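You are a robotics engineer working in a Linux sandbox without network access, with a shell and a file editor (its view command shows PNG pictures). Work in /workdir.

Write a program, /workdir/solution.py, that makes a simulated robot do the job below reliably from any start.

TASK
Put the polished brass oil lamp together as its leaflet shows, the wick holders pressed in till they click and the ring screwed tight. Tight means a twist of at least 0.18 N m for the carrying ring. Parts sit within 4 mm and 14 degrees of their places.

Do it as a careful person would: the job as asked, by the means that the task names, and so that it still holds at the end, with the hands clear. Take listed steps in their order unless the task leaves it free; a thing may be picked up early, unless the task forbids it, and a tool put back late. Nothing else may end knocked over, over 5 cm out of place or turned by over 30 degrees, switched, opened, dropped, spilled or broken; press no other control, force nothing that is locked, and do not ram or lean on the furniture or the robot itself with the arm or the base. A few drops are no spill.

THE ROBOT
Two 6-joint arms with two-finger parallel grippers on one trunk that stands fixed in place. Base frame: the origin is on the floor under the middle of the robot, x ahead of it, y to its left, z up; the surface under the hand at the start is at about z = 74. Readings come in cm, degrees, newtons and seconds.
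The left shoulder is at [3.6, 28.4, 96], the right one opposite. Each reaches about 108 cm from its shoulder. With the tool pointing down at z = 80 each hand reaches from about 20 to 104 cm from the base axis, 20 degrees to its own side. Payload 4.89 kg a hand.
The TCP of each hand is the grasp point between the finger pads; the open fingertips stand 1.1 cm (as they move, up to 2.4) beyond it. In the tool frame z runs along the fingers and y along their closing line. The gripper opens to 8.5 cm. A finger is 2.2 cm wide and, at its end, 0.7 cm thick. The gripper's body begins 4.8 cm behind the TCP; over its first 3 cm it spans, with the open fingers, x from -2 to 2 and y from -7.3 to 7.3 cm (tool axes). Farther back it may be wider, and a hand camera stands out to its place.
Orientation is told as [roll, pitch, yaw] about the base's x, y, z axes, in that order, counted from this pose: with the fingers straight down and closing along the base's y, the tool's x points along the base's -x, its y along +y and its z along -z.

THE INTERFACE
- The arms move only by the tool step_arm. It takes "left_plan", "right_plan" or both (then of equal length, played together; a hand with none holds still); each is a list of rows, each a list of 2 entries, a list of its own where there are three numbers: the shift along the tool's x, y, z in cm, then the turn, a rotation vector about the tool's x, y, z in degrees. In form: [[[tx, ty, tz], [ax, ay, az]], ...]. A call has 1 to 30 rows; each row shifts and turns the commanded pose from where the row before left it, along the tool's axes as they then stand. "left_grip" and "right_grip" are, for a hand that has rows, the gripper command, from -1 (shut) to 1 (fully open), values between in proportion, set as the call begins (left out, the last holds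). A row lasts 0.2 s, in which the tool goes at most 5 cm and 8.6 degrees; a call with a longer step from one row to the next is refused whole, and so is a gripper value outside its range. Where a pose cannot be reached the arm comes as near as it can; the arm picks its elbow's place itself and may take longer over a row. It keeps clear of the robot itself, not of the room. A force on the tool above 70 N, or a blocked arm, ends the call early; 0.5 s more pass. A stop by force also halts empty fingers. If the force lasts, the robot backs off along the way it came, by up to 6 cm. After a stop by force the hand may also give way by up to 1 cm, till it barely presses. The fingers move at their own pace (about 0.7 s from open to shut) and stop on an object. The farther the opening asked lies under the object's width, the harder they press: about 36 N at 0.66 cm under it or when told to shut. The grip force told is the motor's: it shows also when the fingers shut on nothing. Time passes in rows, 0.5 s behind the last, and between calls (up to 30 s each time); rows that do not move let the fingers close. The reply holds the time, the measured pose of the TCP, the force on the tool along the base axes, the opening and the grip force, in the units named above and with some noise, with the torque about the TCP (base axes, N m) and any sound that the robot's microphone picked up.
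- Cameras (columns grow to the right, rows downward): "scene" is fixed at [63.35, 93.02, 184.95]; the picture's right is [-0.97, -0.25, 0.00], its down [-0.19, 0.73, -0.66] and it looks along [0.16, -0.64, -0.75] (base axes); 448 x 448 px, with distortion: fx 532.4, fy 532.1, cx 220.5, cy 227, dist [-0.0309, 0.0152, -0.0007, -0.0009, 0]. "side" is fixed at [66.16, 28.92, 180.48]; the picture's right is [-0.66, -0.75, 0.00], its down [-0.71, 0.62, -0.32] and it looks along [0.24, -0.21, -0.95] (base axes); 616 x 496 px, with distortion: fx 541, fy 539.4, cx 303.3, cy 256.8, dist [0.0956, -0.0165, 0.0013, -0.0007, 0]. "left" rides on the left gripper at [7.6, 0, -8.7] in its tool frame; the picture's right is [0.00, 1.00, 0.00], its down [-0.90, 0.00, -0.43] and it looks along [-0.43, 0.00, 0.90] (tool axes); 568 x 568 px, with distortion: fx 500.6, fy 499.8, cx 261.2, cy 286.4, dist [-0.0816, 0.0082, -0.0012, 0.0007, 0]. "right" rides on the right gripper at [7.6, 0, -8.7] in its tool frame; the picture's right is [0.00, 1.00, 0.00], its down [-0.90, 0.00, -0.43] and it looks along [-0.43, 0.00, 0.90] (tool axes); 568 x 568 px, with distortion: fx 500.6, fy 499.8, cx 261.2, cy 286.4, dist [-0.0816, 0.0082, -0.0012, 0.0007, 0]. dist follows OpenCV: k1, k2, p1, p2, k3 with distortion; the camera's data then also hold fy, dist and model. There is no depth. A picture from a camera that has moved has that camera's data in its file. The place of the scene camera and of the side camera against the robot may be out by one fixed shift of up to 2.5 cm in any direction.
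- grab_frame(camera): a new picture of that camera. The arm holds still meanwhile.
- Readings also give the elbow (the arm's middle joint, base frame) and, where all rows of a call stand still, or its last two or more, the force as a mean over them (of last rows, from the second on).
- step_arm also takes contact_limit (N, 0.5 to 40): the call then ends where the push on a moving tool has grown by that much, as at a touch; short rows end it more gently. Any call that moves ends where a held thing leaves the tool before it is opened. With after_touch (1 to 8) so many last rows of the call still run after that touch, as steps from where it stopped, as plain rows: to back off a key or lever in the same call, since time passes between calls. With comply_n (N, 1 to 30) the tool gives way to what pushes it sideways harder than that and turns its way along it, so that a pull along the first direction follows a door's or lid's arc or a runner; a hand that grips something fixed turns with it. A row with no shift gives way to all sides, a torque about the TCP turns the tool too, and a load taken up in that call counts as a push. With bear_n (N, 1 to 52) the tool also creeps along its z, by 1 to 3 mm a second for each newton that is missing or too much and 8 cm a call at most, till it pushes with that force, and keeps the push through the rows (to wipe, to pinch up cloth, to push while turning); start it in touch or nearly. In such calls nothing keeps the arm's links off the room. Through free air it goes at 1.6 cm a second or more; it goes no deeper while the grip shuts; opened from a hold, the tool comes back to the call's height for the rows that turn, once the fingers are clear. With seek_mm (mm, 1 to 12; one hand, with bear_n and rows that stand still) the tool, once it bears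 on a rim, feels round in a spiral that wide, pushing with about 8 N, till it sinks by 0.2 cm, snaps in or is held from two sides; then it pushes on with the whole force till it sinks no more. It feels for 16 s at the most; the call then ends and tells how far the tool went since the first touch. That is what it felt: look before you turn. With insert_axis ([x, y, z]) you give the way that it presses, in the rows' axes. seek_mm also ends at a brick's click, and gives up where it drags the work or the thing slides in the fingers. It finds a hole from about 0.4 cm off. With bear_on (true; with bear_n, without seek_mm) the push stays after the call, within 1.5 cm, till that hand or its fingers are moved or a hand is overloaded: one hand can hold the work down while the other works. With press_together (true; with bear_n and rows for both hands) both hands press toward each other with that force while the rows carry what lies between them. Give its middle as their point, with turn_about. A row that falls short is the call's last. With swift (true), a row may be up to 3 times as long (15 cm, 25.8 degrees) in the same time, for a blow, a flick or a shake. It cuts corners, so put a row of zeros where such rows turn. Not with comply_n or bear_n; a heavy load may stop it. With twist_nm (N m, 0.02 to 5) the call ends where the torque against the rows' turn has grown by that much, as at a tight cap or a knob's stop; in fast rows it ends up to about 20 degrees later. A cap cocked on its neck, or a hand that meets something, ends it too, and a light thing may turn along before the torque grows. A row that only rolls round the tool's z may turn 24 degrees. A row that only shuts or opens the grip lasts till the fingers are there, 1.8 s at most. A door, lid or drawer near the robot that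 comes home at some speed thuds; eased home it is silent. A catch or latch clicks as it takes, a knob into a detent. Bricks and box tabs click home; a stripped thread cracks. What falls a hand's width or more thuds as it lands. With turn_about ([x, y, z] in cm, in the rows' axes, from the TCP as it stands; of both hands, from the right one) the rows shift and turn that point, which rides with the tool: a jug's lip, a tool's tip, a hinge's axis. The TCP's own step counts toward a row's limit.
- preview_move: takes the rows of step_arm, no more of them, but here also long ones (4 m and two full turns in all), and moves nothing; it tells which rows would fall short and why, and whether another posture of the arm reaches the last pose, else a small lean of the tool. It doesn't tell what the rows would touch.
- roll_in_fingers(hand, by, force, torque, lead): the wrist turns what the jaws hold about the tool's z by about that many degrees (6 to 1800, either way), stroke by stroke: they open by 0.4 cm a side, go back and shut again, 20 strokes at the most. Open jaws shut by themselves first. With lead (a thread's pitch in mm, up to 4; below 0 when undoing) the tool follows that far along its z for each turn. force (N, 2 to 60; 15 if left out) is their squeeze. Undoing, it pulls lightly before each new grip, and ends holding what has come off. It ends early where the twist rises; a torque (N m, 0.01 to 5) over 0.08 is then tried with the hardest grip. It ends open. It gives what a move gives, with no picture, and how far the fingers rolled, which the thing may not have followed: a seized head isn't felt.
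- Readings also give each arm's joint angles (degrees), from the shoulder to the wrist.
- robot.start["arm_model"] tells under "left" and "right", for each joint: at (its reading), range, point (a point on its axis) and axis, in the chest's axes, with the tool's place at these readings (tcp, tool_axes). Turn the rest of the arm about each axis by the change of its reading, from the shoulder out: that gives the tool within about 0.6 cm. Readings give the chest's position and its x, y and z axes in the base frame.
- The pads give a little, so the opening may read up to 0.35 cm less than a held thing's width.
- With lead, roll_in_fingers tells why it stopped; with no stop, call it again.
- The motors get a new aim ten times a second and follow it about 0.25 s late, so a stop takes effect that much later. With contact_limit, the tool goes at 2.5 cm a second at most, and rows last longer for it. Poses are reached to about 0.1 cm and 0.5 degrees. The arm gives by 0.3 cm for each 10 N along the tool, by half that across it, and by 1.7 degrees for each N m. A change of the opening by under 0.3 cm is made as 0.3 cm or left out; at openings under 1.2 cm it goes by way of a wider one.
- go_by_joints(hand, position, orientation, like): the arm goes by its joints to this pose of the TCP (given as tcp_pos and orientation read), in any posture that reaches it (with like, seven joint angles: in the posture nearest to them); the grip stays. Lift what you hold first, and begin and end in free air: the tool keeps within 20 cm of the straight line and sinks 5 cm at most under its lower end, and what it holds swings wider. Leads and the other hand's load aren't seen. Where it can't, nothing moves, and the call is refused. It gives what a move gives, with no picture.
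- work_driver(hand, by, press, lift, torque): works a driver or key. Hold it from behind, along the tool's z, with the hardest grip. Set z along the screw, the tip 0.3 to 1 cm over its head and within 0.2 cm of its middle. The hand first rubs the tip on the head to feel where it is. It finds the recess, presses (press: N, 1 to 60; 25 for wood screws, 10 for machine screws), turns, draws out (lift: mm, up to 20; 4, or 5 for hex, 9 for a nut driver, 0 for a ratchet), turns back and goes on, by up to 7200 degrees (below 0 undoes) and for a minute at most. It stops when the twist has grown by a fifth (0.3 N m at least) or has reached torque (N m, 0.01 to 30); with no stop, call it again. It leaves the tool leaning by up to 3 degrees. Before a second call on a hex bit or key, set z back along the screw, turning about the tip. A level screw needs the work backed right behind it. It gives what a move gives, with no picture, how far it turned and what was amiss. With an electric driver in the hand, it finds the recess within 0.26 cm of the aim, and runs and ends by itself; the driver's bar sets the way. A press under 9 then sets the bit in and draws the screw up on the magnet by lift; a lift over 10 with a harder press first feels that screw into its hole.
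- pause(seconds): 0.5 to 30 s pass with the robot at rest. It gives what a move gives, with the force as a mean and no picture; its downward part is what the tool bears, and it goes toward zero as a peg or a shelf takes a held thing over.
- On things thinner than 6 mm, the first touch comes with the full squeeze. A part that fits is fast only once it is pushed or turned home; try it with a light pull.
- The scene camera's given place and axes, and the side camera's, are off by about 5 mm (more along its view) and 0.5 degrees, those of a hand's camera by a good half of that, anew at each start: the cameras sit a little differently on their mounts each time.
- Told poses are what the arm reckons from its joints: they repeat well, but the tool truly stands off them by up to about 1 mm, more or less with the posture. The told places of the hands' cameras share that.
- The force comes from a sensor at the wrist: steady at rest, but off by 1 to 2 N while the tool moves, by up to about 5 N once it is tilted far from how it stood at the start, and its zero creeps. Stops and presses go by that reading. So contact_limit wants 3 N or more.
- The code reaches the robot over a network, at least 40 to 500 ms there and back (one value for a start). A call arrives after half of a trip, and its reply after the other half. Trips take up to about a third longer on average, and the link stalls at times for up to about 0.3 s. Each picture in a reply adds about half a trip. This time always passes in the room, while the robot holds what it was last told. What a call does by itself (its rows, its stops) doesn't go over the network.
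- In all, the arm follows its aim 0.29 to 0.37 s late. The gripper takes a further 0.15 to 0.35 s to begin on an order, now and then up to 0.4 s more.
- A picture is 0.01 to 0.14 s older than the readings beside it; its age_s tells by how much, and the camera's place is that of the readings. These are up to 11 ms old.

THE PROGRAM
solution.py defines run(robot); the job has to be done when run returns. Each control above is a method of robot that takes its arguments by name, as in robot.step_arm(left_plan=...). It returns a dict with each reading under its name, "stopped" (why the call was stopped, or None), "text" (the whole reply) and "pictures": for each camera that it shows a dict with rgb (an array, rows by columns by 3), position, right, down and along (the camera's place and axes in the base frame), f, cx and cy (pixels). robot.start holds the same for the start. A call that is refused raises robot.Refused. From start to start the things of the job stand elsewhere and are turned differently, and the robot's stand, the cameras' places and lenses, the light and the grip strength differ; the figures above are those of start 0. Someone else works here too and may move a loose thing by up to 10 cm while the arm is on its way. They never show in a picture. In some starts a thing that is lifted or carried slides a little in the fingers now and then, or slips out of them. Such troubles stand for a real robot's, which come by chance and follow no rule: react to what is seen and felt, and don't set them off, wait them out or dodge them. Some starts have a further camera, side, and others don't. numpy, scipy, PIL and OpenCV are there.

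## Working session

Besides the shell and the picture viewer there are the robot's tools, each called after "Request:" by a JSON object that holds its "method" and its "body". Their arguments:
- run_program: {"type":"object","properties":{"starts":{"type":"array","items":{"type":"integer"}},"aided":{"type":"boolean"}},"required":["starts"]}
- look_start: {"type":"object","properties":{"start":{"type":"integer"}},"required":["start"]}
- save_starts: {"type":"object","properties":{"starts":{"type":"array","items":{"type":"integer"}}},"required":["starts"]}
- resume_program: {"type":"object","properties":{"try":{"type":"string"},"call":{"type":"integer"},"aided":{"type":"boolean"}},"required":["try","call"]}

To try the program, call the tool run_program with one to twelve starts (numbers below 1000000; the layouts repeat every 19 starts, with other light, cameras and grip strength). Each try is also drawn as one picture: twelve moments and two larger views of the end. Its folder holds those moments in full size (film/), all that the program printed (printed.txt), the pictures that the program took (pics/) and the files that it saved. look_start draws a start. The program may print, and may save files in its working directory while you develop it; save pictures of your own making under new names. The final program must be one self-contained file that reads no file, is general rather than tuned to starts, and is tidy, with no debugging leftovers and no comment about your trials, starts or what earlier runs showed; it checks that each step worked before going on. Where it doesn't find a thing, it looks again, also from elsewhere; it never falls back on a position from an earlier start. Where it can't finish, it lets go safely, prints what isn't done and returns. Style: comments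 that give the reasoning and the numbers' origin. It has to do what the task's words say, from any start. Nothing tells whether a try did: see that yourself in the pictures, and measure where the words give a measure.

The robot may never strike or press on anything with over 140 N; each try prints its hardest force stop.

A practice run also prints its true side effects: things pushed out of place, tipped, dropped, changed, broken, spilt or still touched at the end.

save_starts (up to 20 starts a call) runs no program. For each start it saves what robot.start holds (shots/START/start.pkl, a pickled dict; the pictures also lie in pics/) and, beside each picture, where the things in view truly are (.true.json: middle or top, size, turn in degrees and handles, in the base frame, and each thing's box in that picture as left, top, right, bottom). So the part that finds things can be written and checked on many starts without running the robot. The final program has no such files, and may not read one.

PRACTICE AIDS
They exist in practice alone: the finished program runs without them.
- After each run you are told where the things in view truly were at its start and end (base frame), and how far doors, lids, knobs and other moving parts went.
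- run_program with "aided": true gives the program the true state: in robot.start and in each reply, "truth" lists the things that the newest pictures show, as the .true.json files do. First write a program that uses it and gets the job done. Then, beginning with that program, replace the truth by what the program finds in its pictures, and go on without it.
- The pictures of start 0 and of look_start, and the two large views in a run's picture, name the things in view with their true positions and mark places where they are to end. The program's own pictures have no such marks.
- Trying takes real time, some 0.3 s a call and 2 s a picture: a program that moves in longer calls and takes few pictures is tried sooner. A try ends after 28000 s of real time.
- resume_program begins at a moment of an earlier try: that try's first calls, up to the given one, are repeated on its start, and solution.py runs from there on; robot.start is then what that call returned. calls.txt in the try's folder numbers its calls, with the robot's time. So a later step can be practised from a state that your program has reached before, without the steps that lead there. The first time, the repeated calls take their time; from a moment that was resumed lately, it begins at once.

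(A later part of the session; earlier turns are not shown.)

Request:
{"method": "run_program", "body": {"starts": [300,301,302,303,304,305,306,307,308,309,310,311]}}

```text
start 300: the program ran to its end; ended at 1306 s after 553 calls; force stops 0; side effects: none; picture: runs/049_start300/film.png
truly, at the start (base frame, cm): baluster middle [63.1, 36.7, 76.3], turned 129.0 degrees; drip pan middle [83.9, 36.0, 74.9], turned 165.0 degrees; shade bracket middle [70.7, 39.3, 74.7], turned -78.0 degrees; oil font middle [64.3, 11.5, 75.8], turned 18.0 degrees; font lid middle [78.2, 63.1, 76.1], turned -42.0 degrees; lamp shade middle [85.0, -14.2, 78.6], turned -90.0 degrees; lamp shade middle [85.0, -19.8, 78.6], turned -90.0 degrees; wick holder middle [70.0, 26.4, 74.7], turned 155.0 degrees; wick holder middle [84.6, 7.4, 74.7], turned 147.0 degrees; wick holder middle [78.7, -16.5, 74.7], turned -80.0 degrees; wick holder middle [95.1, -5.2, 74.7], turned 18.0 degrees; carrying ring middle [60.3, -8.2, 74.9], turned 28.0 degrees; lamp foot middle [81.0, 20.0, 83.5], turned -90.0 degrees
truly, at the end (base frame, cm): baluster middle [81.0, 19.9, 78.9], turned 112.0 degrees; drip pan middle [80.9, 20.0, 82.1], turned 167.0 degrees; shade bracket middle [81.0, 20.0, 83.7], turned -89.0 degrees; oil font middle [81.0, 20.0, 86.2], turned 1.0 degrees; font lid middle [81.0, 20.1, 90.1], turned -91.0 degrees; lamp shade middle [80.9, 27.6, 87.4], turned -89.0 degrees; lamp shade middle [81.1, 12.4, 87.4], turned -90.0 degrees; wick holder middle [85.0, 16.1, 88.6], turned -126.0 degrees; wick holder middle [85.0, 24.1, 88.6], turned 127.0 degrees; wick holder middle [77.0, 24.0, 88.5], turned -171.0 degrees; wick holder middle [77.0, 16.0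, 88.6], turned -140.0 degrees; carrying ring middle [81.0, 20.0, 94.9], turned 68.0 degrees

start 301: the program ran to its end; ended at 932 s after 467 calls; force stops 0; side effects: none; picture: runs/049_start301/film.png
truly, at the start (base frame, cm): baluster middle [95.5, 35.8, 76.3], turned -87.0 degrees; drip pan middle [82.4, 30.2, 74.9], turned 12.0 degrees; shade bracket middle [64.4, 36.7, 74.7], turned 76.0 degrees; oil font middle [92.5, -11.0, 75.8], turned -1.0 degrees; font lid middle [72.4, 43.5, 76.1], turned -64.0 degrees; lamp shade middle [85.0, -24.2, 78.6], turned -90.0 degrees; lamp shade middle [85.0, -29.8, 78.6], turned -90.0 degrees; wick holder middle [84.1, -7.5, 74.7], turned 28.0 degrees; wick holder middle [60.2, -21.1, 74.7], turned 86.0 degrees; wick holder middle [74.3, -26.0, 74.7], turned 175.0 degrees; wick holder middle [72.7, 0.0, 74.7], turned 172.0 degrees; carrying ring middle [64.1, 17.4, 74.9], turned 113.0 degrees; lamp foot middle [81.0, 10.0, 83.5], turned -90.0 degrees
truly, at the end (base frame, cm): baluster middle [81.0, 9.9, 78.9], turned -100.0 degrees; drip pan middle [81.0, 9.9, 82.1], turned -3.0 degrees; shade bracket middle [81.1, 9.9, 83.7], turned 90.0 degrees; oil font middle [81.0, 10.0, 86.2], turned 0.0 degrees; font lid middle [81.1, 9.9, 90.1], turned -93.0 degrees; lamp shade middle [81.1, 2.4, 87.4], turned -90.0 degrees; lamp shade middle [81.1, 17.5, 87.4], turned -90.0 degrees; wick holder middle [77.1, 5.9, 88.5], turned -149.0 degrees; wick holder middle [85.1, 6.0, 88.6], turned -136.0 degrees; wick holder middle [77.0, 13.9, 88.5], turned 158.0 degrees; wick holder middle [85.0, 14.0, 88.5], turned 129.0 degrees; carrying ring middle [81.0, 10.0, 94.9], turned 49.0 degrees

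start 302: the program ran to its end; ended at 1125 s after 523 calls; force stops 0; side effects: none; picture: runs/049_start302/film.png
truly, at the start (base frame, cm): baluster middle [64.2, 20.0, 76.3], turned 56.0 degrees; drip pan middle [84.5, 44.2, 74.9], turned 88.0 degrees; shade bracket middle [72.7, 39.6, 74.7], turned -102.0 degrees; oil font middle [77.2, -10.0, 75.8], turned -141.0 degrees; font lid middle [66.8, 9.8, 76.1], turned -173.0 degrees; lamp shade middle [85.0, -29.2, 78.6], turned -90.0 degrees; lamp shade middle [85.0, -34.8, 78.6], turned -90.0 degrees; wick holder middle [74.2, 16.3, 74.7], turned 132.0 degrees; wick holder middle [84.0, -40.6, 74.7], turned 0.0 degrees; wick holder middle [62.9, -1.2, 74.7], turned -78.0 degrees; wick holder middle [61.3, -22.1, 74.7], turned -127.0 degrees; carrying ring middle [72.6, -22.4, 74.9], turned -33.0 degrees; lamp foot middle [81.0, 5.0, 83.5], turned -90.0 degrees
truly, at the end (base frame, cm): baluster middle [81.1, 4.9, 78.9], turned 56.0 degrees; drip pan middle [81.0, 5.0, 82.1], turned 76.0 degrees; shade bracket middle [81.1, 5.0, 83.7], turned -94.0 degrees; oil font middle [81.1, 5.0, 86.2], turned 176.0 degrees; font lid middle [81.1, 5.0, 90.1], turned -174.0 degrees; lamp shade middle [81.5, 12.5, 87.4], turned -94.0 degrees; lamp shade middle [80.5, -2.6, 87.4], turned -93.0 degrees; wick holder middle [77.4, 9.3, 88.5], turned -154.0 degrees; wick holder middle [76.8, 1.3, 88.5], turned -164.0 degrees; wick holder middle [85.3, 8.7, 88.6], turned 108.0 degrees; wick holder middle [84.8, 0.7, 88.6], turned -140.0 degrees; carrying ring middle [81.1, 5.0, 94.9], turned 48.0 degrees
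oil font: stopped in row 5 (right hand): the held thing left the tool; the commanded pose is now the measured one
wick holder: the fingers missed it

start 303: the program ran to its end; ended at 1098 s after 482 calls; force stops 0; side effects: none; picture: runs/049_start303/film.png
truly, at the start (base frame, cm): baluster middle [77.2, 21.7, 76.3], turned 152.0 degrees; drip pan middle [90.5, 23.8, 74.9], turned -56.0 degrees; shade bracket middle [83.8, 45.9, 74.7], turned -67.0 degrees; oil font middle [95.2, -14.8, 75.8], turned 67.0 degrees; font lid middle [69.0, 30.8, 76.1], turned -67.0 degrees; lamp shade middle [90.0, -29.2, 78.6], turned -90.0 degrees; lamp shade middle [90.0, -34.8, 78.6], turned -90.0 degrees; wick holder middle [76.1, -0.2, 74.7], turned 38.0 degrees; wick holder middle [68.6, 8.8, 74.7], turned -64.0 degrees; wick holder middle [64.9, -17.7, 74.7], turned 104.0 degrees; wick holder middle [84.1, -31.7, 74.7], turned 156.0 degrees; carrying ring middle [82.2, -23.9, 74.9], turned -77.0 degrees; lamp foot middle [86.0, 5.0, 83.5], turned -90.0 degrees
truly, at the end (base frame, cm): baluster middle [86.0, 5.0, 78.9], turned 135.0 degrees; drip pan middle [86.0, 5.0, 82.1], turned -71.0 degrees; shade bracket middle [86.0, 5.0, 83.7], turned 89.0 degrees; oil font middle [86.0, 5.0, 86.2], turned 89.0 degrees; font lid middle [86.0, 5.0, 90.1], turned -82.0 degrees; lamp shade middle [86.2, 12.6, 87.4], turned -92.0 degrees; lamp shade middle [85.9, -2.7, 87.4], turned -92.0 degrees; wick holder middle [82.0, 1.0, 88.5], turned -158.0 degrees; wick holder middle [90.1, 8.9, 88.6], turned 133.0 degrees; wick holder middle [89.9, 0.9, 88.6], turned -136.0 degrees; wick holder middle [82.1, 9.0, 88.6], turned -151.0 degrees; carrying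 ring middle [86.0, 5.0, 94.9], turned 49.0 degrees

start 304: the program ran to its end; ended at 1269 s after 559 calls; force stops 0; side effects: none; picture: runs/049_start304/film.png
truly, at the start (base frame, cm): baluster middle [75.8, 8.1, 76.3], turned -89.0 degrees; drip pan middle [87.3, 26.9, 74.9], turned 92.0 degrees; shade bracket middle [88.2, 45.2, 74.7], turned 58.0 degrees; oil font middle [92.2, -17.6, 75.8], turned -51.0 degrees; font lid middle [77.5, 40.2, 76.1], turned 122.0 degrees; lamp shade middle [90.0, -29.2, 78.6], turned -90.0 degrees; lamp shade middle [90.0, -34.8, 78.6], turned -90.0 degrees; wick holder middle [75.7, 19.2, 74.7], turned 57.0 degrees; wick holder middle [79.1, -34.2, 74.7], turned 119.0 degrees; wick holder middle [74.7, 1.5, 74.7], turned -101.0 degrees; wick holder middle [87.9, -6.0, 74.7], turned 154.0 degrees; carrying ring middle [78.0, -24.2, 74.9], turned 113.0 degrees
truly, at the end (base frame, cm): baluster middle [86.0, 4.9, 78.9], turned -115.0 degrees; drip pan middle [86.0, 5.0, 82.1], turned 76.0 degrees; shade bracket middle [86.0, 4.9, 83.7], turned -92.0 degrees; oil font middle [86.0, 4.9, 86.2], turned -91.0 degrees; font lid middle [86.1, 4.9, 90.1], turned 90.0 degrees; lamp shade middle [85.7, -2.6, 87.4], turned -92.0 degrees; lamp shade middle [86.1, 12.5, 87.4], turned -91.0 degrees; wick holder middle [90.1, 8.8, 88.6], turned 133.0 degrees; wick holder middle [89.9, 0.8, 88.6], turned -136.0 degrees; wick holder middle [82.1, 9.0, 88.6], turned 159.0 degrees; wick holder middle [81.9, 1.0, 88.6], turned -156.0 degrees; carrying ring middle [86.0, 5.0, 94.9], turned 13.0 degrees
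baluster: stopped in row 5 (left hand): the held thing left the tool; the commanded pose is now the measured one
shade bracket: stopped in row 4 (left hand): the held thing left the tool; the commanded pose is now the measured one

start 305: the program ran to its end; ended at 1061 s after 504 calls; force stops 0; side effects: none; picture: runs/049_start305/film.png
truly, at the start (base frame, cm): baluster middle [73.5, 24.7, 76.3], turned -8.0 degrees; drip pan middle [89.0, 21.5, 74.9], turned 1.0 degrees; shade bracket middle [85.4, 36.3, 74.7], turned -161.0 degrees; oil font middle [65.3, -0.3, 75.8], turned 92.0 degrees; font lid middle [65.0, 23.9, 76.1], turned -167.0 degrees; lamp shade middle [85.0, -29.2, 78.6], turned -90.0 degrees; lamp shade middle [85.0, -34.8, 78.6], turned -90.0 degrees; wick holder middle [80.1, -5.0, 74.7], turned 43.0 degrees; wick holder middle [62.0, -22.2, 74.7], turned 87.0 degrees; wick holder middle [73.7, -7.0, 74.7], turned -65.0 degrees; wick holder middle [92.2, -19.5, 74.7], turned 153.0 degrees; carrying ring middle [82.5, -11.8, 74.9], turned -108.0 degrees; lamp foot middle [81.0, 5.0, 83.5], turned -90.0 degrees
truly, at the end (base frame, cm): baluster middle [81.2, 5.0, 78.9], turned -23.0 degrees; drip pan middle [81.0, 4.9, 82.1], turned -11.0 degrees; shade bracket middle [81.1, 4.9, 83.7], turned 92.0 degrees; oil font middle [81.1, 4.9, 86.2], turned 91.0 degrees; font lid middle [81.1, 4.9, 90.1], turned 178.0 degrees; lamp shade middle [80.9, 12.5, 87.4], turned -89.0 degrees; lamp shade middle [81.3, -2.7, 87.4], turned -88.0 degrees; wick holder middle [77.0, 8.8, 88.5], turned -158.0 degrees; wick holder middle [85.2, 1.0, 88.6], turned -136.0 degrees; wick holder middle [85.0, 9.0, 88.6], turned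 136.0 degrees; wick holder middle [77.2, 0.8, 88.6], turned -177.0 degrees; carrying ring middle [81.0, 4.9, 94.9], turned -126.0 degrees
font lid: stopped in row 5 (left hand): the held thing left the tool; the commanded pose is now the measured one

start 306: the program ran to its end; ended at 1059 s after 480 calls; force stops 0; side effects: none; picture: runs/049_start306/film.png
truly, at the start (base frame, cm): baluster middle [63.4, 15.0, 76.3], turned -5.0 degrees; drip pan middle [77.7, 32.7, 74.9], turned 90.0 degrees; shade bracket middle [81.9, 49.3, 74.7], turned -25.0 degrees; oil font middle [87.2, -0.5, 75.8], turned -91.0 degrees; font lid middle [67.8, 47.5, 76.1], turned -121.0 degrees; lamp shade middle [85.0, -19.2, 78.6], turned -90.0 degrees; lamp shade middle [85.0, -24.8, 78.6], turned -90.0 degrees; wick holder middle [95.9, 10.4, 74.7], turned 146.0 degrees; wick holder middle [68.9, 11.1, 74.7], turned 70.0 degrees; wick holder middle [67.9, 20.9, 74.7], turned 6.0 degrees; wick holder middle [82.4, -12.7, 74.7], turned 90.0 degrees; carrying ring middle [74.1, 0.1, 74.9], turned -68.0 degrees; lamp foot middle [81.0, 15.0, 83.5], turned -90.0 degrees
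truly, at the end (base frame, cm): baluster middle [81.1, 15.0, 78.9], turned -3.0 degrees; drip pan middle [81.1, 15.0, 82.1], turned 71.0 degrees; shade bracket middle [81.1, 14.9, 83.7], turned -89.0 degrees; oil font middle [81.1, 14.9, 86.2], turned -180.0 degrees; font lid middle [81.0, 14.9, 90.1], turned -149.0 degrees; lamp shade middle [81.0, 22.5, 87.4], turned -89.0 degrees; lamp shade middle [81.1, 7.3, 87.4], turned -89.0 degrees; wick holder middle [77.1, 10.9, 88.5], turned -143.0 degrees; wick holder middle [77.0, 18.9, 88.5], turned 78.0 degrees; wick holder middle [85.0, 18.9, 88.6], turned 136.0 degrees; wick holder middle [85.1, 10.9, 88.6], turned -134.0 degrees; carrying ring middle [81.1, 15.0, 94.9], turned 51.0 degrees

start 307: the program ran to its end; ended at 1045 s after 488 calls; force stops 0; side effects: none; picture: runs/049_start307/film.png
truly, at the start (base frame, cm): baluster middle [74.9, 33.6, 76.3], turned 36.0 degrees; drip pan middle [92.0, 32.2, 74.9], turned -119.0 degrees; shade bracket middle [62.2, 42.3, 74.7], turned -103.0 degrees; oil font middle [90.4, -13.7, 75.8], turned 15.0 degrees; font lid middle [68.8, 11.0, 76.1], turned 116.0 degrees; lamp shade middle [85.0, -24.2, 78.6], turned -90.0 degrees; lamp shade middle [85.0, -29.8, 78.6], turned -90.0 degrees; wick holder middle [81.0, -15.2, 74.7], turned -15.0 degrees; wick holder middle [75.0, -7.4, 74.7], turned 98.0 degrees; wick holder middle [64.5, -25.0, 74.7], turned 88.0 degrees; wick holder middle [71.6, -4.3, 74.7], turned 91.0 degrees; carrying ring middle [61.0, 21.2, 74.9], turned 68.0 degrees; lamp foot middle [81.0, 10.0, 83.5], turned -90.0 degrees
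truly, at the end (base frame, cm): baluster middle [81.0, 10.0, 78.9], turned 20.0 degrees; drip pan middle [81.0, 10.0, 82.1], turned -133.0 degrees; shade bracket middle [81.0, 10.0, 83.7], turned -91.0 degrees; oil font middle [81.0, 10.0, 86.2], turned -1.0 degrees; font lid middle [81.0, 10.0, 90.1], turned 115.0 degrees; lamp shade middle [81.1, 17.6, 87.4], turned -91.0 degrees; lamp shade middle [80.9, 2.4, 87.4], turned -91.0 degrees; wick holder middle [85.0, 5.9, 88.6], turned -136.0 degrees; wick holder middle [77.1, 14.0, 88.5], turned 177.0 degrees; wick holder middle [77.0, 6.0, 88.5], turned -147.0 degrees; wick holder middle [85.1, 13.9, 88.6], turned 129.0 degrees; carrying ring middle [81.0, 10.1, 94.9], turned 49.0 degrees

start 308: the program ran to its end; ended at 1250 s after 510 calls; force stops 0; side effects: none; picture: runs/049_start308/film.png
truly, at the start (base frame, cm): baluster middle [68.1, 51.3, 76.3], turned 77.0 degrees; drip pan middle [91.7, 33.3, 74.9], turned 171.0 degrees; shade bracket middle [90.9, 46.2, 74.7], turned -19.0 degrees; oil font middle [82.3, -2.9, 75.8], turned -6.0 degrees; font lid middle [82.0, 59.5, 76.1], turned 147.0 degrees; lamp shade middle [85.0, -19.2, 78.6], turned -90.0 degrees; lamp shade middle [85.0, -24.8, 78.6], turned -90.0 degrees; wick holder middle [92.9, -1.1, 74.7], turned -120.0 degrees; wick holder middle [64.8, 21.6, 74.7], turned -14.0 degrees; wick holder middle [79.2, -12.4, 74.7], turned -61.0 degrees; wick holder middle [61.8, -11.7, 74.7], turned -158.0 degrees; carrying ring middle [66.6, 4.8, 74.9], turned -161.0 degrees; lamp foot middle [81.0, 15.0, 83.5], turned -90.0 degrees
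truly, at the end (base frame, cm): baluster middle [81.1, 14.9, 78.9], turned 48.0 degrees; drip pan middle [81.0, 14.9, 82.1], turned 157.0 degrees; shade bracket middle [81.1, 14.9, 83.7], turned -89.0 degrees; oil font middle [81.0, 15.0, 86.2], turned 1.0 degrees; font lid middle [81.0, 15.0, 90.1], turned 43.0 degrees; lamp shade middle [81.0, 22.5, 87.4], turned -89.0 degrees; lamp shade middle [81.1, 7.3, 87.4], turned -89.0 degrees; wick holder middle [76.9, 18.9, 88.5], turned -150.0 degrees; wick holder middle [85.1, 11.0, 88.6], turned -120.0 degrees; wick holder middle [77.1, 10.9, 88.6], turned -119.0 degrees; wick holder middle [84.9, 19.0, 88.6], turned 133.0 degrees; carrying ring middle [81.0, 14.9, 94.9], turned -126.0 degrees
font lid: stopped in row 13 (left hand): the held thing left the tool; the commanded pose is now the measured one
wick holder: stopped in row 5 (right hand): the held thing left the tool; the commanded pose is now the measured one

start 309: the program ran to its end; ended at 1091 s after 515 calls; force stops 0; side effects: none; picture: runs/049_start309/film.png
truly, at the start (base frame, cm): baluster middle [65.6, 25.1, 76.3], turned 5.0 degrees; drip pan middle [78.6, 27.1, 74.9], turned 49.0 degrees; shade bracket middle [71.4, 40.3, 74.7], turned 179.0 degrees; oil font middle [87.2, -4.7, 75.8], turned 22.0 degrees; font lid middle [64.0, 18.4, 76.1], turned -77.0 degrees; lamp shade middle [85.0, -24.2, 78.6], turned -90.0 degrees; lamp shade middle [85.0, -29.8, 78.6], turned -90.0 degrees; wick holder middle [97.0, -22.3, 74.7], turned -156.0 degrees; wick holder middle [61.9, -7.6, 74.7], turned 136.0 degrees; wick holder middle [83.9, -15.2, 74.7], turned 128.0 degrees; wick holder middle [92.6, -33.7,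 74.7], turned -13.0 degrees; carrying ring middle [94.6, 19.5, 74.9], turned 152.0 degrees; lamp foot middle [81.0, 10.0, 83.5], turned -90.0 degrees
truly, at the end (base frame, cm): baluster middle [81.1, 10.1, 78.9], turned 17.0 degrees; drip pan middle [81.1, 10.0, 82.1], turned 36.0 degrees; shade bracket middle [81.1, 10.0, 83.7], turned 88.0 degrees; oil font middle [81.1, 10.0, 86.2], turned -2.0 degrees; font lid middle [81.0, 10.0, 90.1], turned -79.0 degrees; lamp shade middle [80.8, 2.4, 87.4], turned -92.0 degrees; lamp shade middle [81.4, 17.5, 87.4], turned -92.0 degrees; wick holder middle [76.9, 6.2, 88.5], turned -156.0 degrees; wick holder middle [85.2, 13.8, 88.6], turned 121.0 degrees; wick holder middle [84.9, 5.8, 88.5], turned -137.0 degrees; wick holder middle [77.2, 14.2, 88.5], turned 179.0 degrees; carrying ring middle [81.1, 10.1, 94.9], turned 47.0 degrees
baluster: it is not where it was
wick holder: stopped in row 4 (left hand): the held thing left the tool; the commanded pose is now the measured one

start 310: the program ran to its end; ended at 1038 s after 486 calls; force stops 0; side effects: none; picture: runs/049_start310/film.png
truly, at the start (base frame, cm): baluster middle [91.8, 9.4, 76.3], turned 120.0 degrees; drip pan middle [73.6, 24.1, 74.9], turned -105.0 degrees; shade bracket middle [91.5, 40.7, 74.7], turned -91.0 degrees; oil font middle [72.1, -41.0, 75.8], turned 161.0 degrees; font lid middle [101.7, 26.9, 76.1], turned -119.0 degrees; lamp shade middle [85.0, -29.2, 78.6], turned -90.0 degrees; lamp shade middle [85.0, -34.8, 78.6], turned -90.0 degrees; wick holder middle [67.4, -5.0, 74.7], turned -52.0 degrees; wick holder middle [61.8, -16.6, 74.7], turned 31.0 degrees; wick holder middle [82.8,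 -13.8, 74.7], turned -91.0 degrees; wick holder middle [67.1, 5.9, 74.7], turned -17.0 degrees; carrying ring middle [82.8, -6.6, 74.9], turned 139.0 degrees; lamp foot middle [81.0, 5.0, 83.5], turned -90.0 degrees
truly, at the end (base frame, cm): baluster middle [81.1, 5.0, 78.9], turned 121.0 degrees; drip pan middle [81.0, 5.0, 82.1], turned -120.0 degrees; shade bracket middle [81.0, 5.0, 83.7], turned 91.0 degrees; oil font middle [81.0, 5.0, 86.2], turned -179.0 degrees; font lid middle [81.0, 5.0, 90.1], turned -136.0 degrees; lamp shade middle [80.8, 12.6, 87.4], turned -90.0 degrees; lamp shade middle [81.1, -2.6, 87.4], turned -89.0 degrees; wick holder middle [77.1, 1.0, 88.6], turned 157.0 degrees; wick holder middle [85.1, 1.1, 88.6], turned -135.0 degrees; wick holder middle [77.0, 9.0, 88.6], turned -150.0 degrees; wick holder middle [85.0, 9.1, 88.6], turned 137.0 degrees; carrying ring middle [81.1, 5.1, 94.9], turned 57.0 degrees

start 311: the program ran to its end; ended at 1120 s after 503 calls; force stops 0; side effects: none; picture: runs/049_start311/film.png
truly, at the start (base frame, cm): baluster middle [96.9, 49.1, 76.3], turned -29.0 degrees; drip pan middle [83.6, 36.2, 74.9], turned -9.0 degrees; shade bracket middle [61.2, 33.2, 74.7], turned 92.0 degrees; oil font middle [86.6, -10.3, 75.8], turned -100.0 degrees; font lid middle [69.4, 38.6, 76.1], turned -97.0 degrees; lamp shade middle [85.0, -24.2, 78.6], turned -90.0 degrees; lamp shade middle [85.0, -29.8, 78.6], turned -90.0 degrees; wick holder middle [70.7, 11.7, 74.7], turned -90.0 degrees; wick holder middle [67.9, 4.4, 74.7], turned 127.0 degrees; wick holder middle [74.7, -25.8, 74.7], turned 135.0 degrees; wick holder middle [75.2, 0.3, 74.7], turned 158.0 degrees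; carrying ring middle [65.8, -29.2, 74.9], turned 6.0 degrees; lamp foot middle [81.0, 10.0, 83.5], turned -90.0 degrees
truly, at the end (base frame, cm): baluster middle [81.0, 9.9, 78.9], turned -60.0 degrees; drip pan middle [81.0, 9.9, 82.1], turned -27.0 degrees; shade bracket middle [80.9, 9.9, 83.7], turned 87.0 degrees; oil font middle [80.9, 9.9, 86.2], turned -93.0 degrees; font lid middle [80.9, 9.9, 90.1], turned -129.0 degrees; lamp shade middle [80.5, 2.3, 87.4], turned -93.0 degrees; lamp shade middle [81.3, 17.5, 87.4], turned -92.0 degrees; wick holder middle [77.1, 14.1, 88.5], turned 172.0 degrees; wick holder middle [85.1, 13.7, 88.5], turned 125.0 degrees; wick holder middle [84.7, 5.7, 88.6], turned -139.0 degrees; wick holder middle [76.7, 6.1, 88.5], turned -132.0 degrees; carrying ring middle [81.0, 10.0, 94.9], turned 46.0 degrees
```

```bash
cd /workdir/runs; ls 049_start304; cat 049_start304/printed.txt; head -5 049_start304/calls.txt; grep -n -i "twist\|snap\|heard" 049_start304/calls.txt | cut -c1-260 | tail -24; cp /workdir/solution.py /workdir/tmp/solution_final_049.py; md5sum /workdir/solution.py 049_start304/solution.py
```

```text
calls.txt
film
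film.png
pics
printed.txt
solution.py
baluster: stopped in row 5 (left hand): the held thing left the tool; the commanded pose is now the measured one
shade bracket: stopped in row 4 (left hand): the held thing left the tool; the commanded pose is now the measured one
1 2.9 s step_arm
2 4.5 s step_arm
3 4.7 s grab_frame
4 7.1 s step_arm
5 7.2 s grab_frame
d07da352f503cc307362f815523322b5  /workdir/solution.py
d07da352f503cc307362f815523322b5  049_start304/solution.py
```

View /workdir/runs/049_start304/film.png

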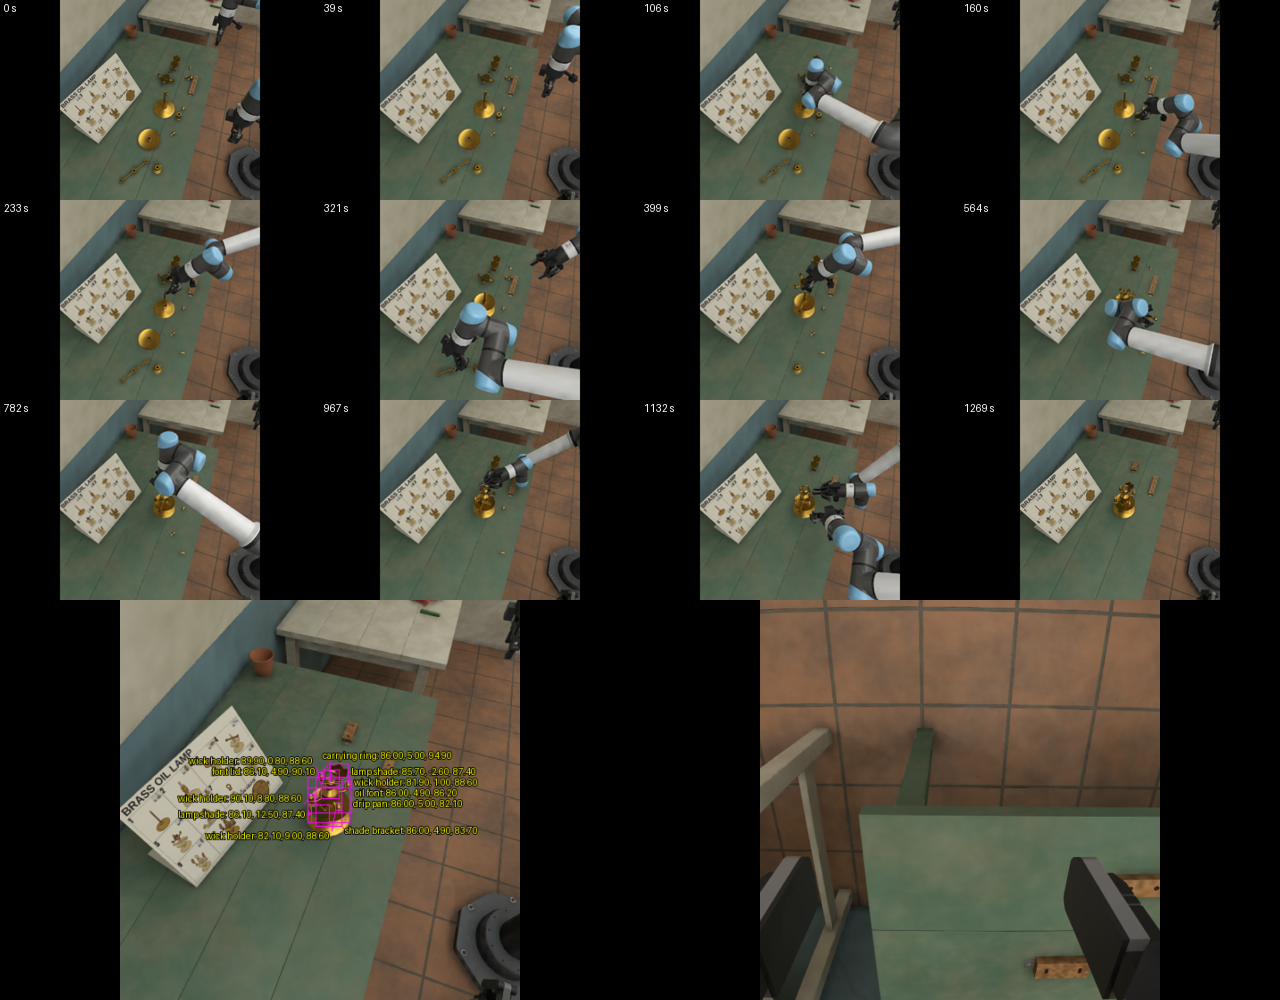

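```bash
cd /workdir/runs; cat > /tmp/f.py <<'E'
import sys,glob
for r in sorted(glob.glob('/workdir/runs/049_start*')):
    C=[l.split() for l in open(r+'/calls.txt')]
    n=[int(c[0]) for c in C]; t=[float(c[1]) for c in C]; k=[c[3] for c in C]
    # longest run of step_arm calls without a picture = the screwing
    best=(0,0); a=0
    for i in range(len(C)):
        if k[i]!='step_arm':
            if i-a>best[1]-best[0]: best=(a,i)
            a=i+1
    a,b=best
    print(r[-8:],n[a],n[b-1],' '.join(f'{n[i]}:{t[i]-t[i-1]:.1f}' for i in range(b-18,b)))
E
python3 /tmp/f.py; grep -n "#   twist" -B1 -A3 046_start255/log.txt | tail -12 | cut -c1-150
```

```text
start300 203 278 261:1.9 262:1.1 263:6.5 264:1.9 265:2.7 266:2.1 267:1.1 268:5.7 269:1.3 270:1.3 271:1.3 272:1.4 273:1.3 274:1.3 275:1.3 276:1.3 277:1.3 278:1.7
start301 187 262 245:1.7 246:0.9 247:5.8 248:1.5 249:2.5 250:1.6 251:0.9 252:5.5 253:1.1 254:1.0 255:1.1 256:1.1 257:1.0 258:1.1 259:1.0 260:1.1 261:1.1 262:1.4
start302 226 302 285:5.6 286:1.6 287:2.7 288:1.7 289:1.0 290:7.6 291:1.2 292:1.2 293:1.1 294:1.2 295:1.2 296:1.2 297:1.1 298:1.2 299:1.2 300:1.2 301:1.1 302:1.8
start303 194 271 254:9.4 255:2.2 256:2.7 257:1.9 258:1.1 259:7.8 260:1.3 261:1.3 262:1.3 263:1.3 264:1.3 265:1.3 266:1.3 267:1.3 268:1.3 269:1.3 270:1.3 271:1.6
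start304 272 349 332:5.7 333:1.8 334:2.7 335:1.8 336:1.1 337:9.0 338:1.7 339:2.6 340:2.1 341:1.0 342:2.0 343:1.2 344:1.3 345:1.3 346:1.2 347:1.3 348:1.2 349:1.7
start305 213 288 271:2.7 272:2.0 273:1.0 274:6.4 275:1.6 276:2.6 277:1.8 278:1.0 279:5.4 280:1.2 281:1.2 282:1.2 283:1.2 284:1.2 285:1.2 286:1.2 287:1.2 288:1.6
start306 204 278 261:1.8 262:0.9 263:6.4 264:1.6 265:2.6 266:1.8 267:0.9 268:6.5 269:1.2 270:1.2 271:1.2 272:1.1 273:1.2 274:1.2 275:1.2 276:1.1 277:1.2 278:1.6
start307 208 286 269:1.6 270:2.6 271:2.0 272:1.0 273:7.6 274:1.1 275:1.2 276:1.2 277:1.2 278:1.1 279:1.2 280:1.2 281:1.2 282:1.1 283:1.2 284:1.2 285:1.2 286:1.5
start308 210 284 267:2.9 268:2.1 269:1.3 270:6.1 271:2.0 272:2.9 273:2.1 274:1.3 275:6.0 276:1.5 277:1.4 278:1.5 279:1.5 280:1.5 281:1.5 282:1.5 283:1.4 284:1.9
start309 212 288 271:7.0 272:1.6 273:2.6 274:1.9 275:1.0 276:6.0 277:1.2 278:1.2 279:1.1 280:1.2 281:1.2 282:1.2 283:1.2 284:1.1 285:1.2 286:1.2 287:1.2 288:1.6
start310 209 284 267:1.9 268:0.9 269:6.5 270:2.0 271:2.5 272:2.1 273:1.0 274:5.5 275:1.1 276:1.1 277:1.1 278:1.2 279:1.1 280:1.1 281:1.1 282:1.2 283:1.1 284:1.5
start311 190 266 249:6.6 250:1.6 251:2.7 252:2.1 253:1.0 254:6.6 255:1.2 256:1.2 257:1.2 258:1.2 259:1.2 260:1.3 261:1.2 262:1.2 263:1.2 264:1.2 265:1.2 266:1.6
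413:#   twist 0.2 22.4 0.64 heard: thud
414-316 705.2 L 2  [81.06, 9.94, 96.87] h6 l-0 F [-0.1, 0.1, 0.3] [-0.04, -0.01, 0.19] 0.64  
415:#   twist 0.19 19.4 0.64 heard: thud
416-317 706.3 L 2  [81.06, 9.94, 96.87] h2 l-0 F [-0.3, 0.0, 0.3] [-0.03, -0.02, 0.25] 0.64  
417:#   twist 0.25 16.2 0.64 heard: thud
418-318 707.5 L 2  [81.06, 9.94, 96.87] h-0 l-0 F [-0.1, -0.4, -0.1] [0.02, -0.01, 0.3] 0.64  
419:#   twist 0.3 13.3 0.64 heard: thud
420-319 708.6 L 2  [81.06, 9.94, 96.87] h-3 l-0 F [-0.1, 0.6, 0.9] [-0.12, -0.02, 0.3] 0.69  
421:#   twist 0.3 10.3 0.69 heard: thud
422-320 710.2 L 1 {'grip': 0.32} [81.06, 9.94, 96.87] h-4 l-0 F [-0.29, 0.74, 0.88] [-0.13, -0.02, -0.01] 5.64  
423-321 picture left
424-#   seated carrying ring [-0.02  0.03 -0.05] 1.0 119
```

```bash
cd /workdir; cat > solution.py <<'E'
def run(robot):
    s = robot.start
    for h in ('left', 'right'):
        if s[h + '_opening'] < 1.2:
            print('TWIST', h, s[h + '_moment'], 'opening', s[h + '_opening'], 'at', s[h + '_tcp_pos'])
E
```

```text
(no output)
```

Request:
{"method": "resume_program", "body": {"try": "049_start304", "call": 348}}

```text
start 304: the program ran to its end; ended at 815 s after 0 calls; force stops 0; side effects: wj lamp ring is still touched; picture: runs/050_start304/film.png
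truly, at the start (base frame, cm): baluster middle [75.8, 8.1, 76.3], turned -89.0 degrees; drip pan middle [87.3, 26.9, 74.9], turned 92.0 degrees; shade bracket middle [88.2, 45.2, 74.7], turned 58.0 degrees; oil font middle [92.2, -17.6, 75.8], turned -51.0 degrees; font lid middle [77.5, 40.2, 76.1], turned 122.0 degrees; lamp shade middle [90.0, -29.2, 78.6], turned -90.0 degrees; lamp shade middle [90.0, -34.8, 78.6], turned -90.0 degrees; wick holder middle [75.7, 19.2, 74.7], turned 57.0 degrees; wick holder middle [79.1, -34.2, 74.7], turned 119.0 degrees; wick holder middle [74.7, 1.5, 74.7], turned -101.0 degrees; wick holder middle [87.9, -6.0, 74.7], turned 154.0 degrees; carrying ring middle [78.0, -24.2, 74.9], turned 113.0 degrees
truly, at the end (base frame, cm): baluster middle [86.0, 4.9, 78.9], turned -115.0 degrees; drip pan middle [86.0, 5.0, 82.1], turned 76.0 degrees; shade bracket middle [86.0, 4.9, 83.7], turned -92.0 degrees; oil font middle [86.0, 4.9, 86.2], turned -91.0 degrees; font lid middle [86.1, 4.9, 90.1], turned 90.0 degrees; lamp shade middle [90.0, -29.2, 78.6], turned -90.0 degrees; lamp shade middle [90.0, -34.8, 78.6], turned -90.0 degrees; wick holder middle [75.7, 19.2, 74.7], turned 57.0 degrees; wick holder middle [79.1, -34.2, 74.7], turned 119.0 degrees; wick holder middle [74.7, 1.5, 74.7], turned -101.0 degrees; wick holder middle [68.1, 28.0, 74.7], turned 90.0 degrees; carrying ring middle [86.0, 5.0, 94.9], turned 13.0 degrees; lamp foot middle [86.0, 5.0, 83.5], turned -90.0 degrees; oil lamp leaflet middle [117.9, 16.3, 87.3], turned -102.0 degrees
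TWIST left [0.07, 0.05, 0.3] opening 0.69 at [86.0, 5.05, 96.95]
```

Request:
{"method": "resume_program", "body": {"try": "049_start300", "call": 277}}

```text
start 300: the program ran to its end; ended at 670 s after 0 calls; force stops 0; side effects: wj lamp ring is still touched; picture: runs/051_start300/film.png
truly, at the start (base frame, cm): baluster middle [63.1, 36.7, 76.3], turned 129.0 degrees; drip pan middle [83.9, 36.0, 74.9], turned 165.0 degrees; shade bracket middle [70.7, 39.3, 74.7], turned -78.0 degrees; oil font middle [64.3, 11.5, 75.8], turned 18.0 degrees; font lid middle [78.2, 63.1, 76.1], turned -42.0 degrees; lamp shade middle [85.0, -14.2, 78.6], turned -90.0 degrees; lamp shade middle [85.0, -19.8, 78.6], turned -90.0 degrees; wick holder middle [70.0, 26.4, 74.7], turned 155.0 degrees; wick holder middle [84.6, 7.4, 74.7], turned 147.0 degrees; wick holder middle [78.7, -16.5, 74.7], turned -80.0 degrees; wick holder middle [95.1, -5.2, 74.7], turned 18.0 degrees; carrying ring middle [60.3, -8.2, 74.9], turned 28.0 degrees; lamp foot middle [81.0, 20.0, 83.5], turned -90.0 degrees
truly, at the end (base frame, cm): baluster middle [81.0, 19.9, 78.9], turned 112.0 degrees; drip pan middle [80.9, 20.0, 82.1], turned 167.0 degrees; shade bracket middle [80.9, 20.0, 83.7], turned -89.0 degrees; oil font middle [81.0, 20.0, 86.2], turned 1.0 degrees; font lid middle [81.0, 20.1, 90.1], turned -91.0 degrees; lamp shade middle [85.0, -14.2, 78.6], turned -90.0 degrees; lamp shade middle [85.0, -19.8, 78.6], turned -90.0 degrees; wick holder middle [70.0, 26.4, 74.7], turned 155.0 degrees; wick holder middle [84.6, 7.4, 74.7], turned 147.0 degrees; wick holder middle [78.7, -16.5, 74.7], turned -80.0 degrees; wick holder middle [95.1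, -5.2, 74.7], turned 18.0 degrees; carrying ring middle [81.0, 20.0, 94.9], turned 68.0 degrees; lamp foot middle [81.0, 20.0, 83.5], turned -90.0 degrees; oil lamp leaflet middle [113.5, 30.7, 87.3], turned -96.0 degrees
TWIST left [0.02, 0.21, 0.32] opening 0.64 at [81.01, 19.99, 96.74]
```

Request:
{"method": "resume_program", "body": {"try": "049_start301", "call": 261}}

```text
start 301: the program ran to its end; ended at 529 s after 0 calls; force stops 0; side effects: wj lamp ring is still touched; picture: runs/052_start301/film.png
truly, at the start (base frame, cm): baluster middle [95.5, 35.8, 76.3], turned -87.0 degrees; drip pan middle [82.4, 30.2, 74.9], turned 12.0 degrees; shade bracket middle [64.4, 36.7, 74.7], turned 76.0 degrees; oil font middle [92.5, -11.0, 75.8], turned -1.0 degrees; font lid middle [72.4, 43.5, 76.1], turned -64.0 degrees; lamp shade middle [85.0, -24.2, 78.6], turned -90.0 degrees; lamp shade middle [85.0, -29.8, 78.6], turned -90.0 degrees; wick holder middle [84.1, -7.5, 74.7], turned 28.0 degrees; wick holder middle [60.2, -21.1, 74.7], turned 86.0 degrees; wick holder middle [74.3, -26.0, 74.7], turned 175.0 degrees; wick holder middle [72.7, 0.0, 74.7], turned 172.0 degrees; carrying ring middle [64.1, 17.4, 74.9], turned 113.0 degrees; lamp foot middle [81.0, 10.0, 83.5], turned -90.0 degrees
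truly, at the end (base frame, cm): baluster middle [81.0, 9.9, 78.9], turned -100.0 degrees; drip pan middle [81.0, 9.9, 82.1], turned -3.0 degrees; shade bracket middle [81.1, 9.9, 83.7], turned 90.0 degrees; oil font middle [81.0, 10.0, 86.2], turned 0.0 degrees; font lid middle [81.1, 9.9, 90.1], turned -93.0 degrees; lamp shade middle [85.0, -24.2, 78.6], turned -90.0 degrees; lamp shade middle [85.0, -29.8, 78.6], turned -90.0 degrees; wick holder middle [84.1, -7.5, 74.7], turned 28.0 degrees; wick holder middle [60.2, -21.1, 74.7], turned 86.0 degrees; wick holder middle [74.3, -26.0, 74.7], turned 175.0 degrees; wick holder middle [72.7, 0.0, 74.7], turned 172.0 degrees; carrying ring middle [81.0, 10.0, 94.9], turned 49.0 degrees; lamp foot middle [81.0, 10.0, 83.5], turned -90.0 degrees; oil lamp leaflet middle [110.0, 0.2, 87.3], turned -93.0 degrees
TWIST left [0.05, -0.06, 0.35] opening 0.68 at [81.0, 9.98, 96.89]
```

Request:
{"method": "resume_program", "body": {"try": "049_start302", "call": 301}}

```text
start 302: the program ran to its end; ended at 672 s after 0 calls; force stops 0; side effects: wj lamp ring is still touched; picture: runs/053_start302/film.png
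truly, at the start (base frame, cm): baluster middle [64.2, 20.0, 76.3], turned 56.0 degrees; drip pan middle [84.5, 44.2, 74.9], turned 88.0 degrees; shade bracket middle [72.7, 39.6, 74.7], turned -102.0 degrees; oil font middle [77.2, -10.0, 75.8], turned -141.0 degrees; font lid middle [66.8, 9.8, 76.1], turned -173.0 degrees; lamp shade middle [85.0, -29.2, 78.6], turned -90.0 degrees; lamp shade middle [85.0, -34.8, 78.6], turned -90.0 degrees; wick holder middle [74.2, 16.3, 74.7], turned 132.0 degrees; wick holder middle [84.0, -40.6, 74.7], turned 0.0 degrees; wick holder middle [62.9, -1.2, 74.7], turned -78.0 degrees; wick holder middle [61.3, -22.1, 74.7], turned -127.0 degrees; carrying ring middle [72.6, -22.4, 74.9], turned -33.0 degrees; lamp foot middle [81.0, 5.0, 83.5], turned -90.0 degrees
truly, at the end (base frame, cm): baluster middle [81.1, 4.9, 78.9], turned 56.0 degrees; drip pan middle [81.0, 5.0, 82.1], turned 76.0 degrees; shade bracket middle [81.1, 5.0, 83.7], turned -94.0 degrees; oil font middle [81.1, 5.0, 86.2], turned 176.0 degrees; font lid middle [81.1, 5.0, 90.1], turned -174.0 degrees; lamp shade middle [85.0, -29.2, 78.6], turned -90.0 degrees; lamp shade middle [85.0, -34.8, 78.6], turned -90.0 degrees; wick holder middle [74.2, 16.3, 74.7], turned 132.0 degrees; wick holder middle [84.0, -40.6, 74.7], turned 0.0 degrees; wick holder middle [62.9, -1.2, 74.7], turned -78.0 degrees; wick holder middle [61.3, -22.1, 74.7], turned -127.0 degrees; carrying ring middle [81.1, 5.0, 94.9], turned 48.0 degrees; lamp foot middle [81.0, 5.0, 83.5], turned -90.0 degrees; oil lamp leaflet middle [103.9, 1.8, 87.3], turned -92.0 degrees
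TWIST left [0.0, -0.09, 0.31] opening 0.68 at [81.0, 4.94, 96.87]
```

Request:
{"method": "resume_program", "body": {"try": "049_start303", "call": 270}}

```text
start 303: the program ran to its end; ended at 653 s after 0 calls; force stops 0; side effects: wj lamp ring is still touched; picture: runs/054_start303/film.png
truly, at the start (base frame, cm): baluster middle [77.2, 21.7, 76.3], turned 152.0 degrees; drip pan middle [90.5, 23.8, 74.9], turned -56.0 degrees; shade bracket middle [83.8, 45.9, 74.7], turned -67.0 degrees; oil font middle [95.2, -14.8, 75.8], turned 67.0 degrees; font lid middle [69.0, 30.8, 76.1], turned -67.0 degrees; lamp shade middle [90.0, -29.2, 78.6], turned -90.0 degrees; lamp shade middle [90.0, -34.8, 78.6], turned -90.0 degrees; wick holder middle [76.1, -0.2, 74.7], turned 38.0 degrees; wick holder middle [68.6, 8.8, 74.7], turned -64.0 degrees; wick holder middle [64.9, -17.7, 74.7], turned 104.0 degrees; wick holder middle [84.1, -31.7, 74.7], turned 156.0 degrees; carrying ring middle [82.2, -23.9, 74.9], turned -77.0 degrees; lamp foot middle [86.0, 5.0, 83.5], turned -90.0 degrees
truly, at the end (base frame, cm): baluster middle [86.0, 5.0, 78.9], turned 135.0 degrees; drip pan middle [86.0, 5.0, 82.1], turned -71.0 degrees; shade bracket middle [86.0, 5.0, 83.7], turned 89.0 degrees; oil font middle [86.0, 5.0, 86.2], turned 89.0 degrees; font lid middle [86.0, 5.0, 90.1], turned -82.0 degrees; lamp shade middle [90.0, -29.2, 78.6], turned -90.0 degrees; lamp shade middle [90.0, -34.8, 78.6], turned -90.0 degrees; wick holder middle [76.1, -0.2, 74.7], turned 38.0 degrees; wick holder middle [68.6, 8.8, 74.7], turned -64.0 degrees; wick holder middle [64.9, -17.7, 74.7], turned 104.0 degrees; wick holder middle [84.1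, -31.7, 74.7], turned 156.0 degrees; carrying ring middle [86.0, 5.0, 94.9], turned 49.0 degrees; lamp foot middle [86.0, 5.0, 83.5], turned -90.0 degrees; oil lamp leaflet middle [115.6, -4.3, 87.3], turned -93.0 degrees
TWIST left [-0.07, 0.01, 0.34] opening 0.68 at [85.96, 4.95, 96.62]
```

Request:
{"method": "resume_program", "body": {"try": "049_start305", "call": 287}}

```text
start 305: the program ran to its end; ended at 615 s after 0 calls; force stops 0; side effects: wj lamp ring is still touched; picture: runs/055_start305/film.png
truly, at the start (base frame, cm): baluster middle [73.5, 24.7, 76.3], turned -8.0 degrees; drip pan middle [89.0, 21.5, 74.9], turned 1.0 degrees; shade bracket middle [85.4, 36.3, 74.7], turned -161.0 degrees; oil font middle [65.3, -0.3, 75.8], turned 92.0 degrees; font lid middle [65.0, 23.9, 76.1], turned -167.0 degrees; lamp shade middle [85.0, -29.2, 78.6], turned -90.0 degrees; lamp shade middle [85.0, -34.8, 78.6], turned -90.0 degrees; wick holder middle [80.1, -5.0, 74.7], turned 43.0 degrees; wick holder middle [62.0, -22.2, 74.7], turned 87.0 degrees; wick holder middle [73.7, -7.0, 74.7], turned -65.0 degrees; wick holder middle [92.2, -19.5, 74.7], turned 153.0 degrees; carrying ring middle [82.5, -11.8, 74.9], turned -108.0 degrees; lamp foot middle [81.0, 5.0, 83.5], turned -90.0 degrees
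truly, at the end (base frame, cm): baluster middle [81.1, 5.0, 78.9], turned -24.0 degrees; drip pan middle [81.0, 4.9, 82.1], turned -12.0 degrees; shade bracket middle [81.0, 4.9, 83.7], turned 91.0 degrees; oil font middle [81.0, 4.9, 86.2], turned 91.0 degrees; font lid middle [81.1, 4.9, 90.1], turned 177.0 degrees; lamp shade middle [85.0, -29.2, 78.6], turned -90.0 degrees; lamp shade middle [85.0, -34.8, 78.6], turned -90.0 degrees; wick holder middle [80.1, -5.0, 74.7], turned 43.0 degrees; wick holder middle [62.0, -22.2, 74.7], turned 87.0 degrees; wick holder middle [73.7, -7.0, 74.7], turned -65.0 degrees; wick holder middle [92.2, -19.5, 74.7], turned 153.0 degrees; carrying ring middle [81.0, 4.9, 94.9], turned -126.0 degrees; lamp foot middle [81.0, 5.0, 83.5], turned -90.0 degrees; oil lamp leaflet middle [111.7, 11.9, 87.3], turned -104.0 degrees
TWIST left [-0.07, 0.04, 0.31] opening 0.68 at [81.01, 5.01, 96.86]
```

Request:
{"method": "resume_program", "body": {"try": "049_start306", "call": 277}}

```text
start 306: the program ran to its end; ended at 638 s after 0 calls; force stops 0; side effects: wj lamp ring is still touched; picture: runs/056_start306/film.png
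truly, at the start (base frame, cm): baluster middle [63.4, 15.0, 76.3], turned -5.0 degrees; drip pan middle [77.7, 32.7, 74.9], turned 90.0 degrees; shade bracket middle [81.9, 49.3, 74.7], turned -25.0 degrees; oil font middle [87.2, -0.5, 75.8], turned -91.0 degrees; font lid middle [67.8, 47.5, 76.1], turned -121.0 degrees; lamp shade middle [85.0, -19.2, 78.6], turned -90.0 degrees; lamp shade middle [85.0, -24.8, 78.6], turned -90.0 degrees; wick holder middle [95.9, 10.4, 74.7], turned 146.0 degrees; wick holder middle [68.9, 11.1, 74.7], turned 70.0 degrees; wick holder middle [67.9, 20.9, 74.7], turned 6.0 degrees; wick holder middle [82.4, -12.7, 74.7], turned 90.0 degrees; carrying ring middle [74.1, 0.1, 74.9], turned -68.0 degrees; lamp foot middle [81.0, 15.0, 83.5], turned -90.0 degrees
truly, at the end (base frame, cm): baluster middle [81.1, 15.0, 78.9], turned -3.0 degrees; drip pan middle [81.1, 15.0, 82.1], turned 71.0 degrees; shade bracket middle [81.1, 14.9, 83.7], turned -89.0 degrees; oil font middle [81.1, 14.9, 86.2], turned -180.0 degrees; font lid middle [81.0, 14.9, 90.1], turned -149.0 degrees; lamp shade middle [85.0, -19.2, 78.6], turned -90.0 degrees; lamp shade middle [85.0, -24.8, 78.6], turned -90.0 degrees; wick holder middle [68.1, -30.0, 74.7], turned 0.0 degrees; wick holder middle [68.9, 11.1, 74.7], turned 70.0 degrees; wick holder middle [67.9, 20.9, 74.7], turned 6.0 degrees; wick holder middle [82.4, -12.7, 74.7], turned 90.0 degrees; carrying ring middle [81.1, 15.0, 94.9], turned 51.0 degrees; lamp foot middle [81.0, 15.0, 83.5], turned -90.0 degrees; oil lamp leaflet middle [113.1, 5.4, 87.3], turned -85.0 degrees
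TWIST left [0.06, 0.04, 0.33] opening 0.68 at [81.0, 14.94, 96.87]
```

Request:
{"method": "resume_program", "body": {"try": "049_start307", "call": 285}}

```text
start 307: the program ran to its end; ended at 632 s after 0 calls; force stops 0; side effects: wj lamp ring is still touched; picture: runs/057_start307/film.png
truly, at the start (base frame, cm): baluster middle [74.9, 33.6, 76.3], turned 36.0 degrees; drip pan middle [92.0, 32.2, 74.9], turned -119.0 degrees; shade bracket middle [62.2, 42.3, 74.7], turned -103.0 degrees; oil font middle [90.4, -13.7, 75.8], turned 15.0 degrees; font lid middle [68.8, 11.0, 76.1], turned 116.0 degrees; lamp shade middle [85.0, -24.2, 78.6], turned -90.0 degrees; lamp shade middle [85.0, -29.8, 78.6], turned -90.0 degrees; wick holder middle [81.0, -15.2, 74.7], turned -15.0 degrees; wick holder middle [75.0, -7.4, 74.7], turned 98.0 degrees; wick holder middle [64.5, -25.0, 74.7], turned 88.0 degrees; wick holder middle [71.6, -4.3, 74.7], turned 91.0 degrees; carrying ring middle [61.0, 21.2, 74.9], turned 68.0 degrees; lamp foot middle [81.0, 10.0, 83.5], turned -90.0 degrees
truly, at the end (base frame, cm): baluster middle [81.0, 10.0, 78.9], turned 20.0 degrees; drip pan middle [81.0, 10.0, 82.1], turned -133.0 degrees; shade bracket middle [81.0, 10.0, 83.7], turned -91.0 degrees; oil font middle [81.0, 10.0, 86.2], turned -1.0 degrees; font lid middle [81.0, 10.0, 90.1], turned 115.0 degrees; lamp shade middle [85.0, -24.2, 78.6], turned -90.0 degrees; lamp shade middle [85.0, -29.8, 78.6], turned -90.0 degrees; wick holder middle [81.0, -15.2, 74.7], turned -15.0 degrees; wick holder middle [75.0, -7.4, 74.7], turned 98.0 degrees; wick holder middle [64.5, -25.0, 74.7], turned 88.0 degrees; wick holder middle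 [71.6, -4.3, 74.7], turned 91.0 degrees; carrying ring middle [81.1, 10.1, 94.9], turned 49.0 degrees; lamp foot middle [81.0, 10.0, 83.5], turned -90.0 degrees; oil lamp leaflet middle [115.1, 8.7, 87.3], turned -99.0 degrees
TWIST left [0.0, 0.03, 0.28] opening 0.68 at [80.98, 10.03, 96.94]
```

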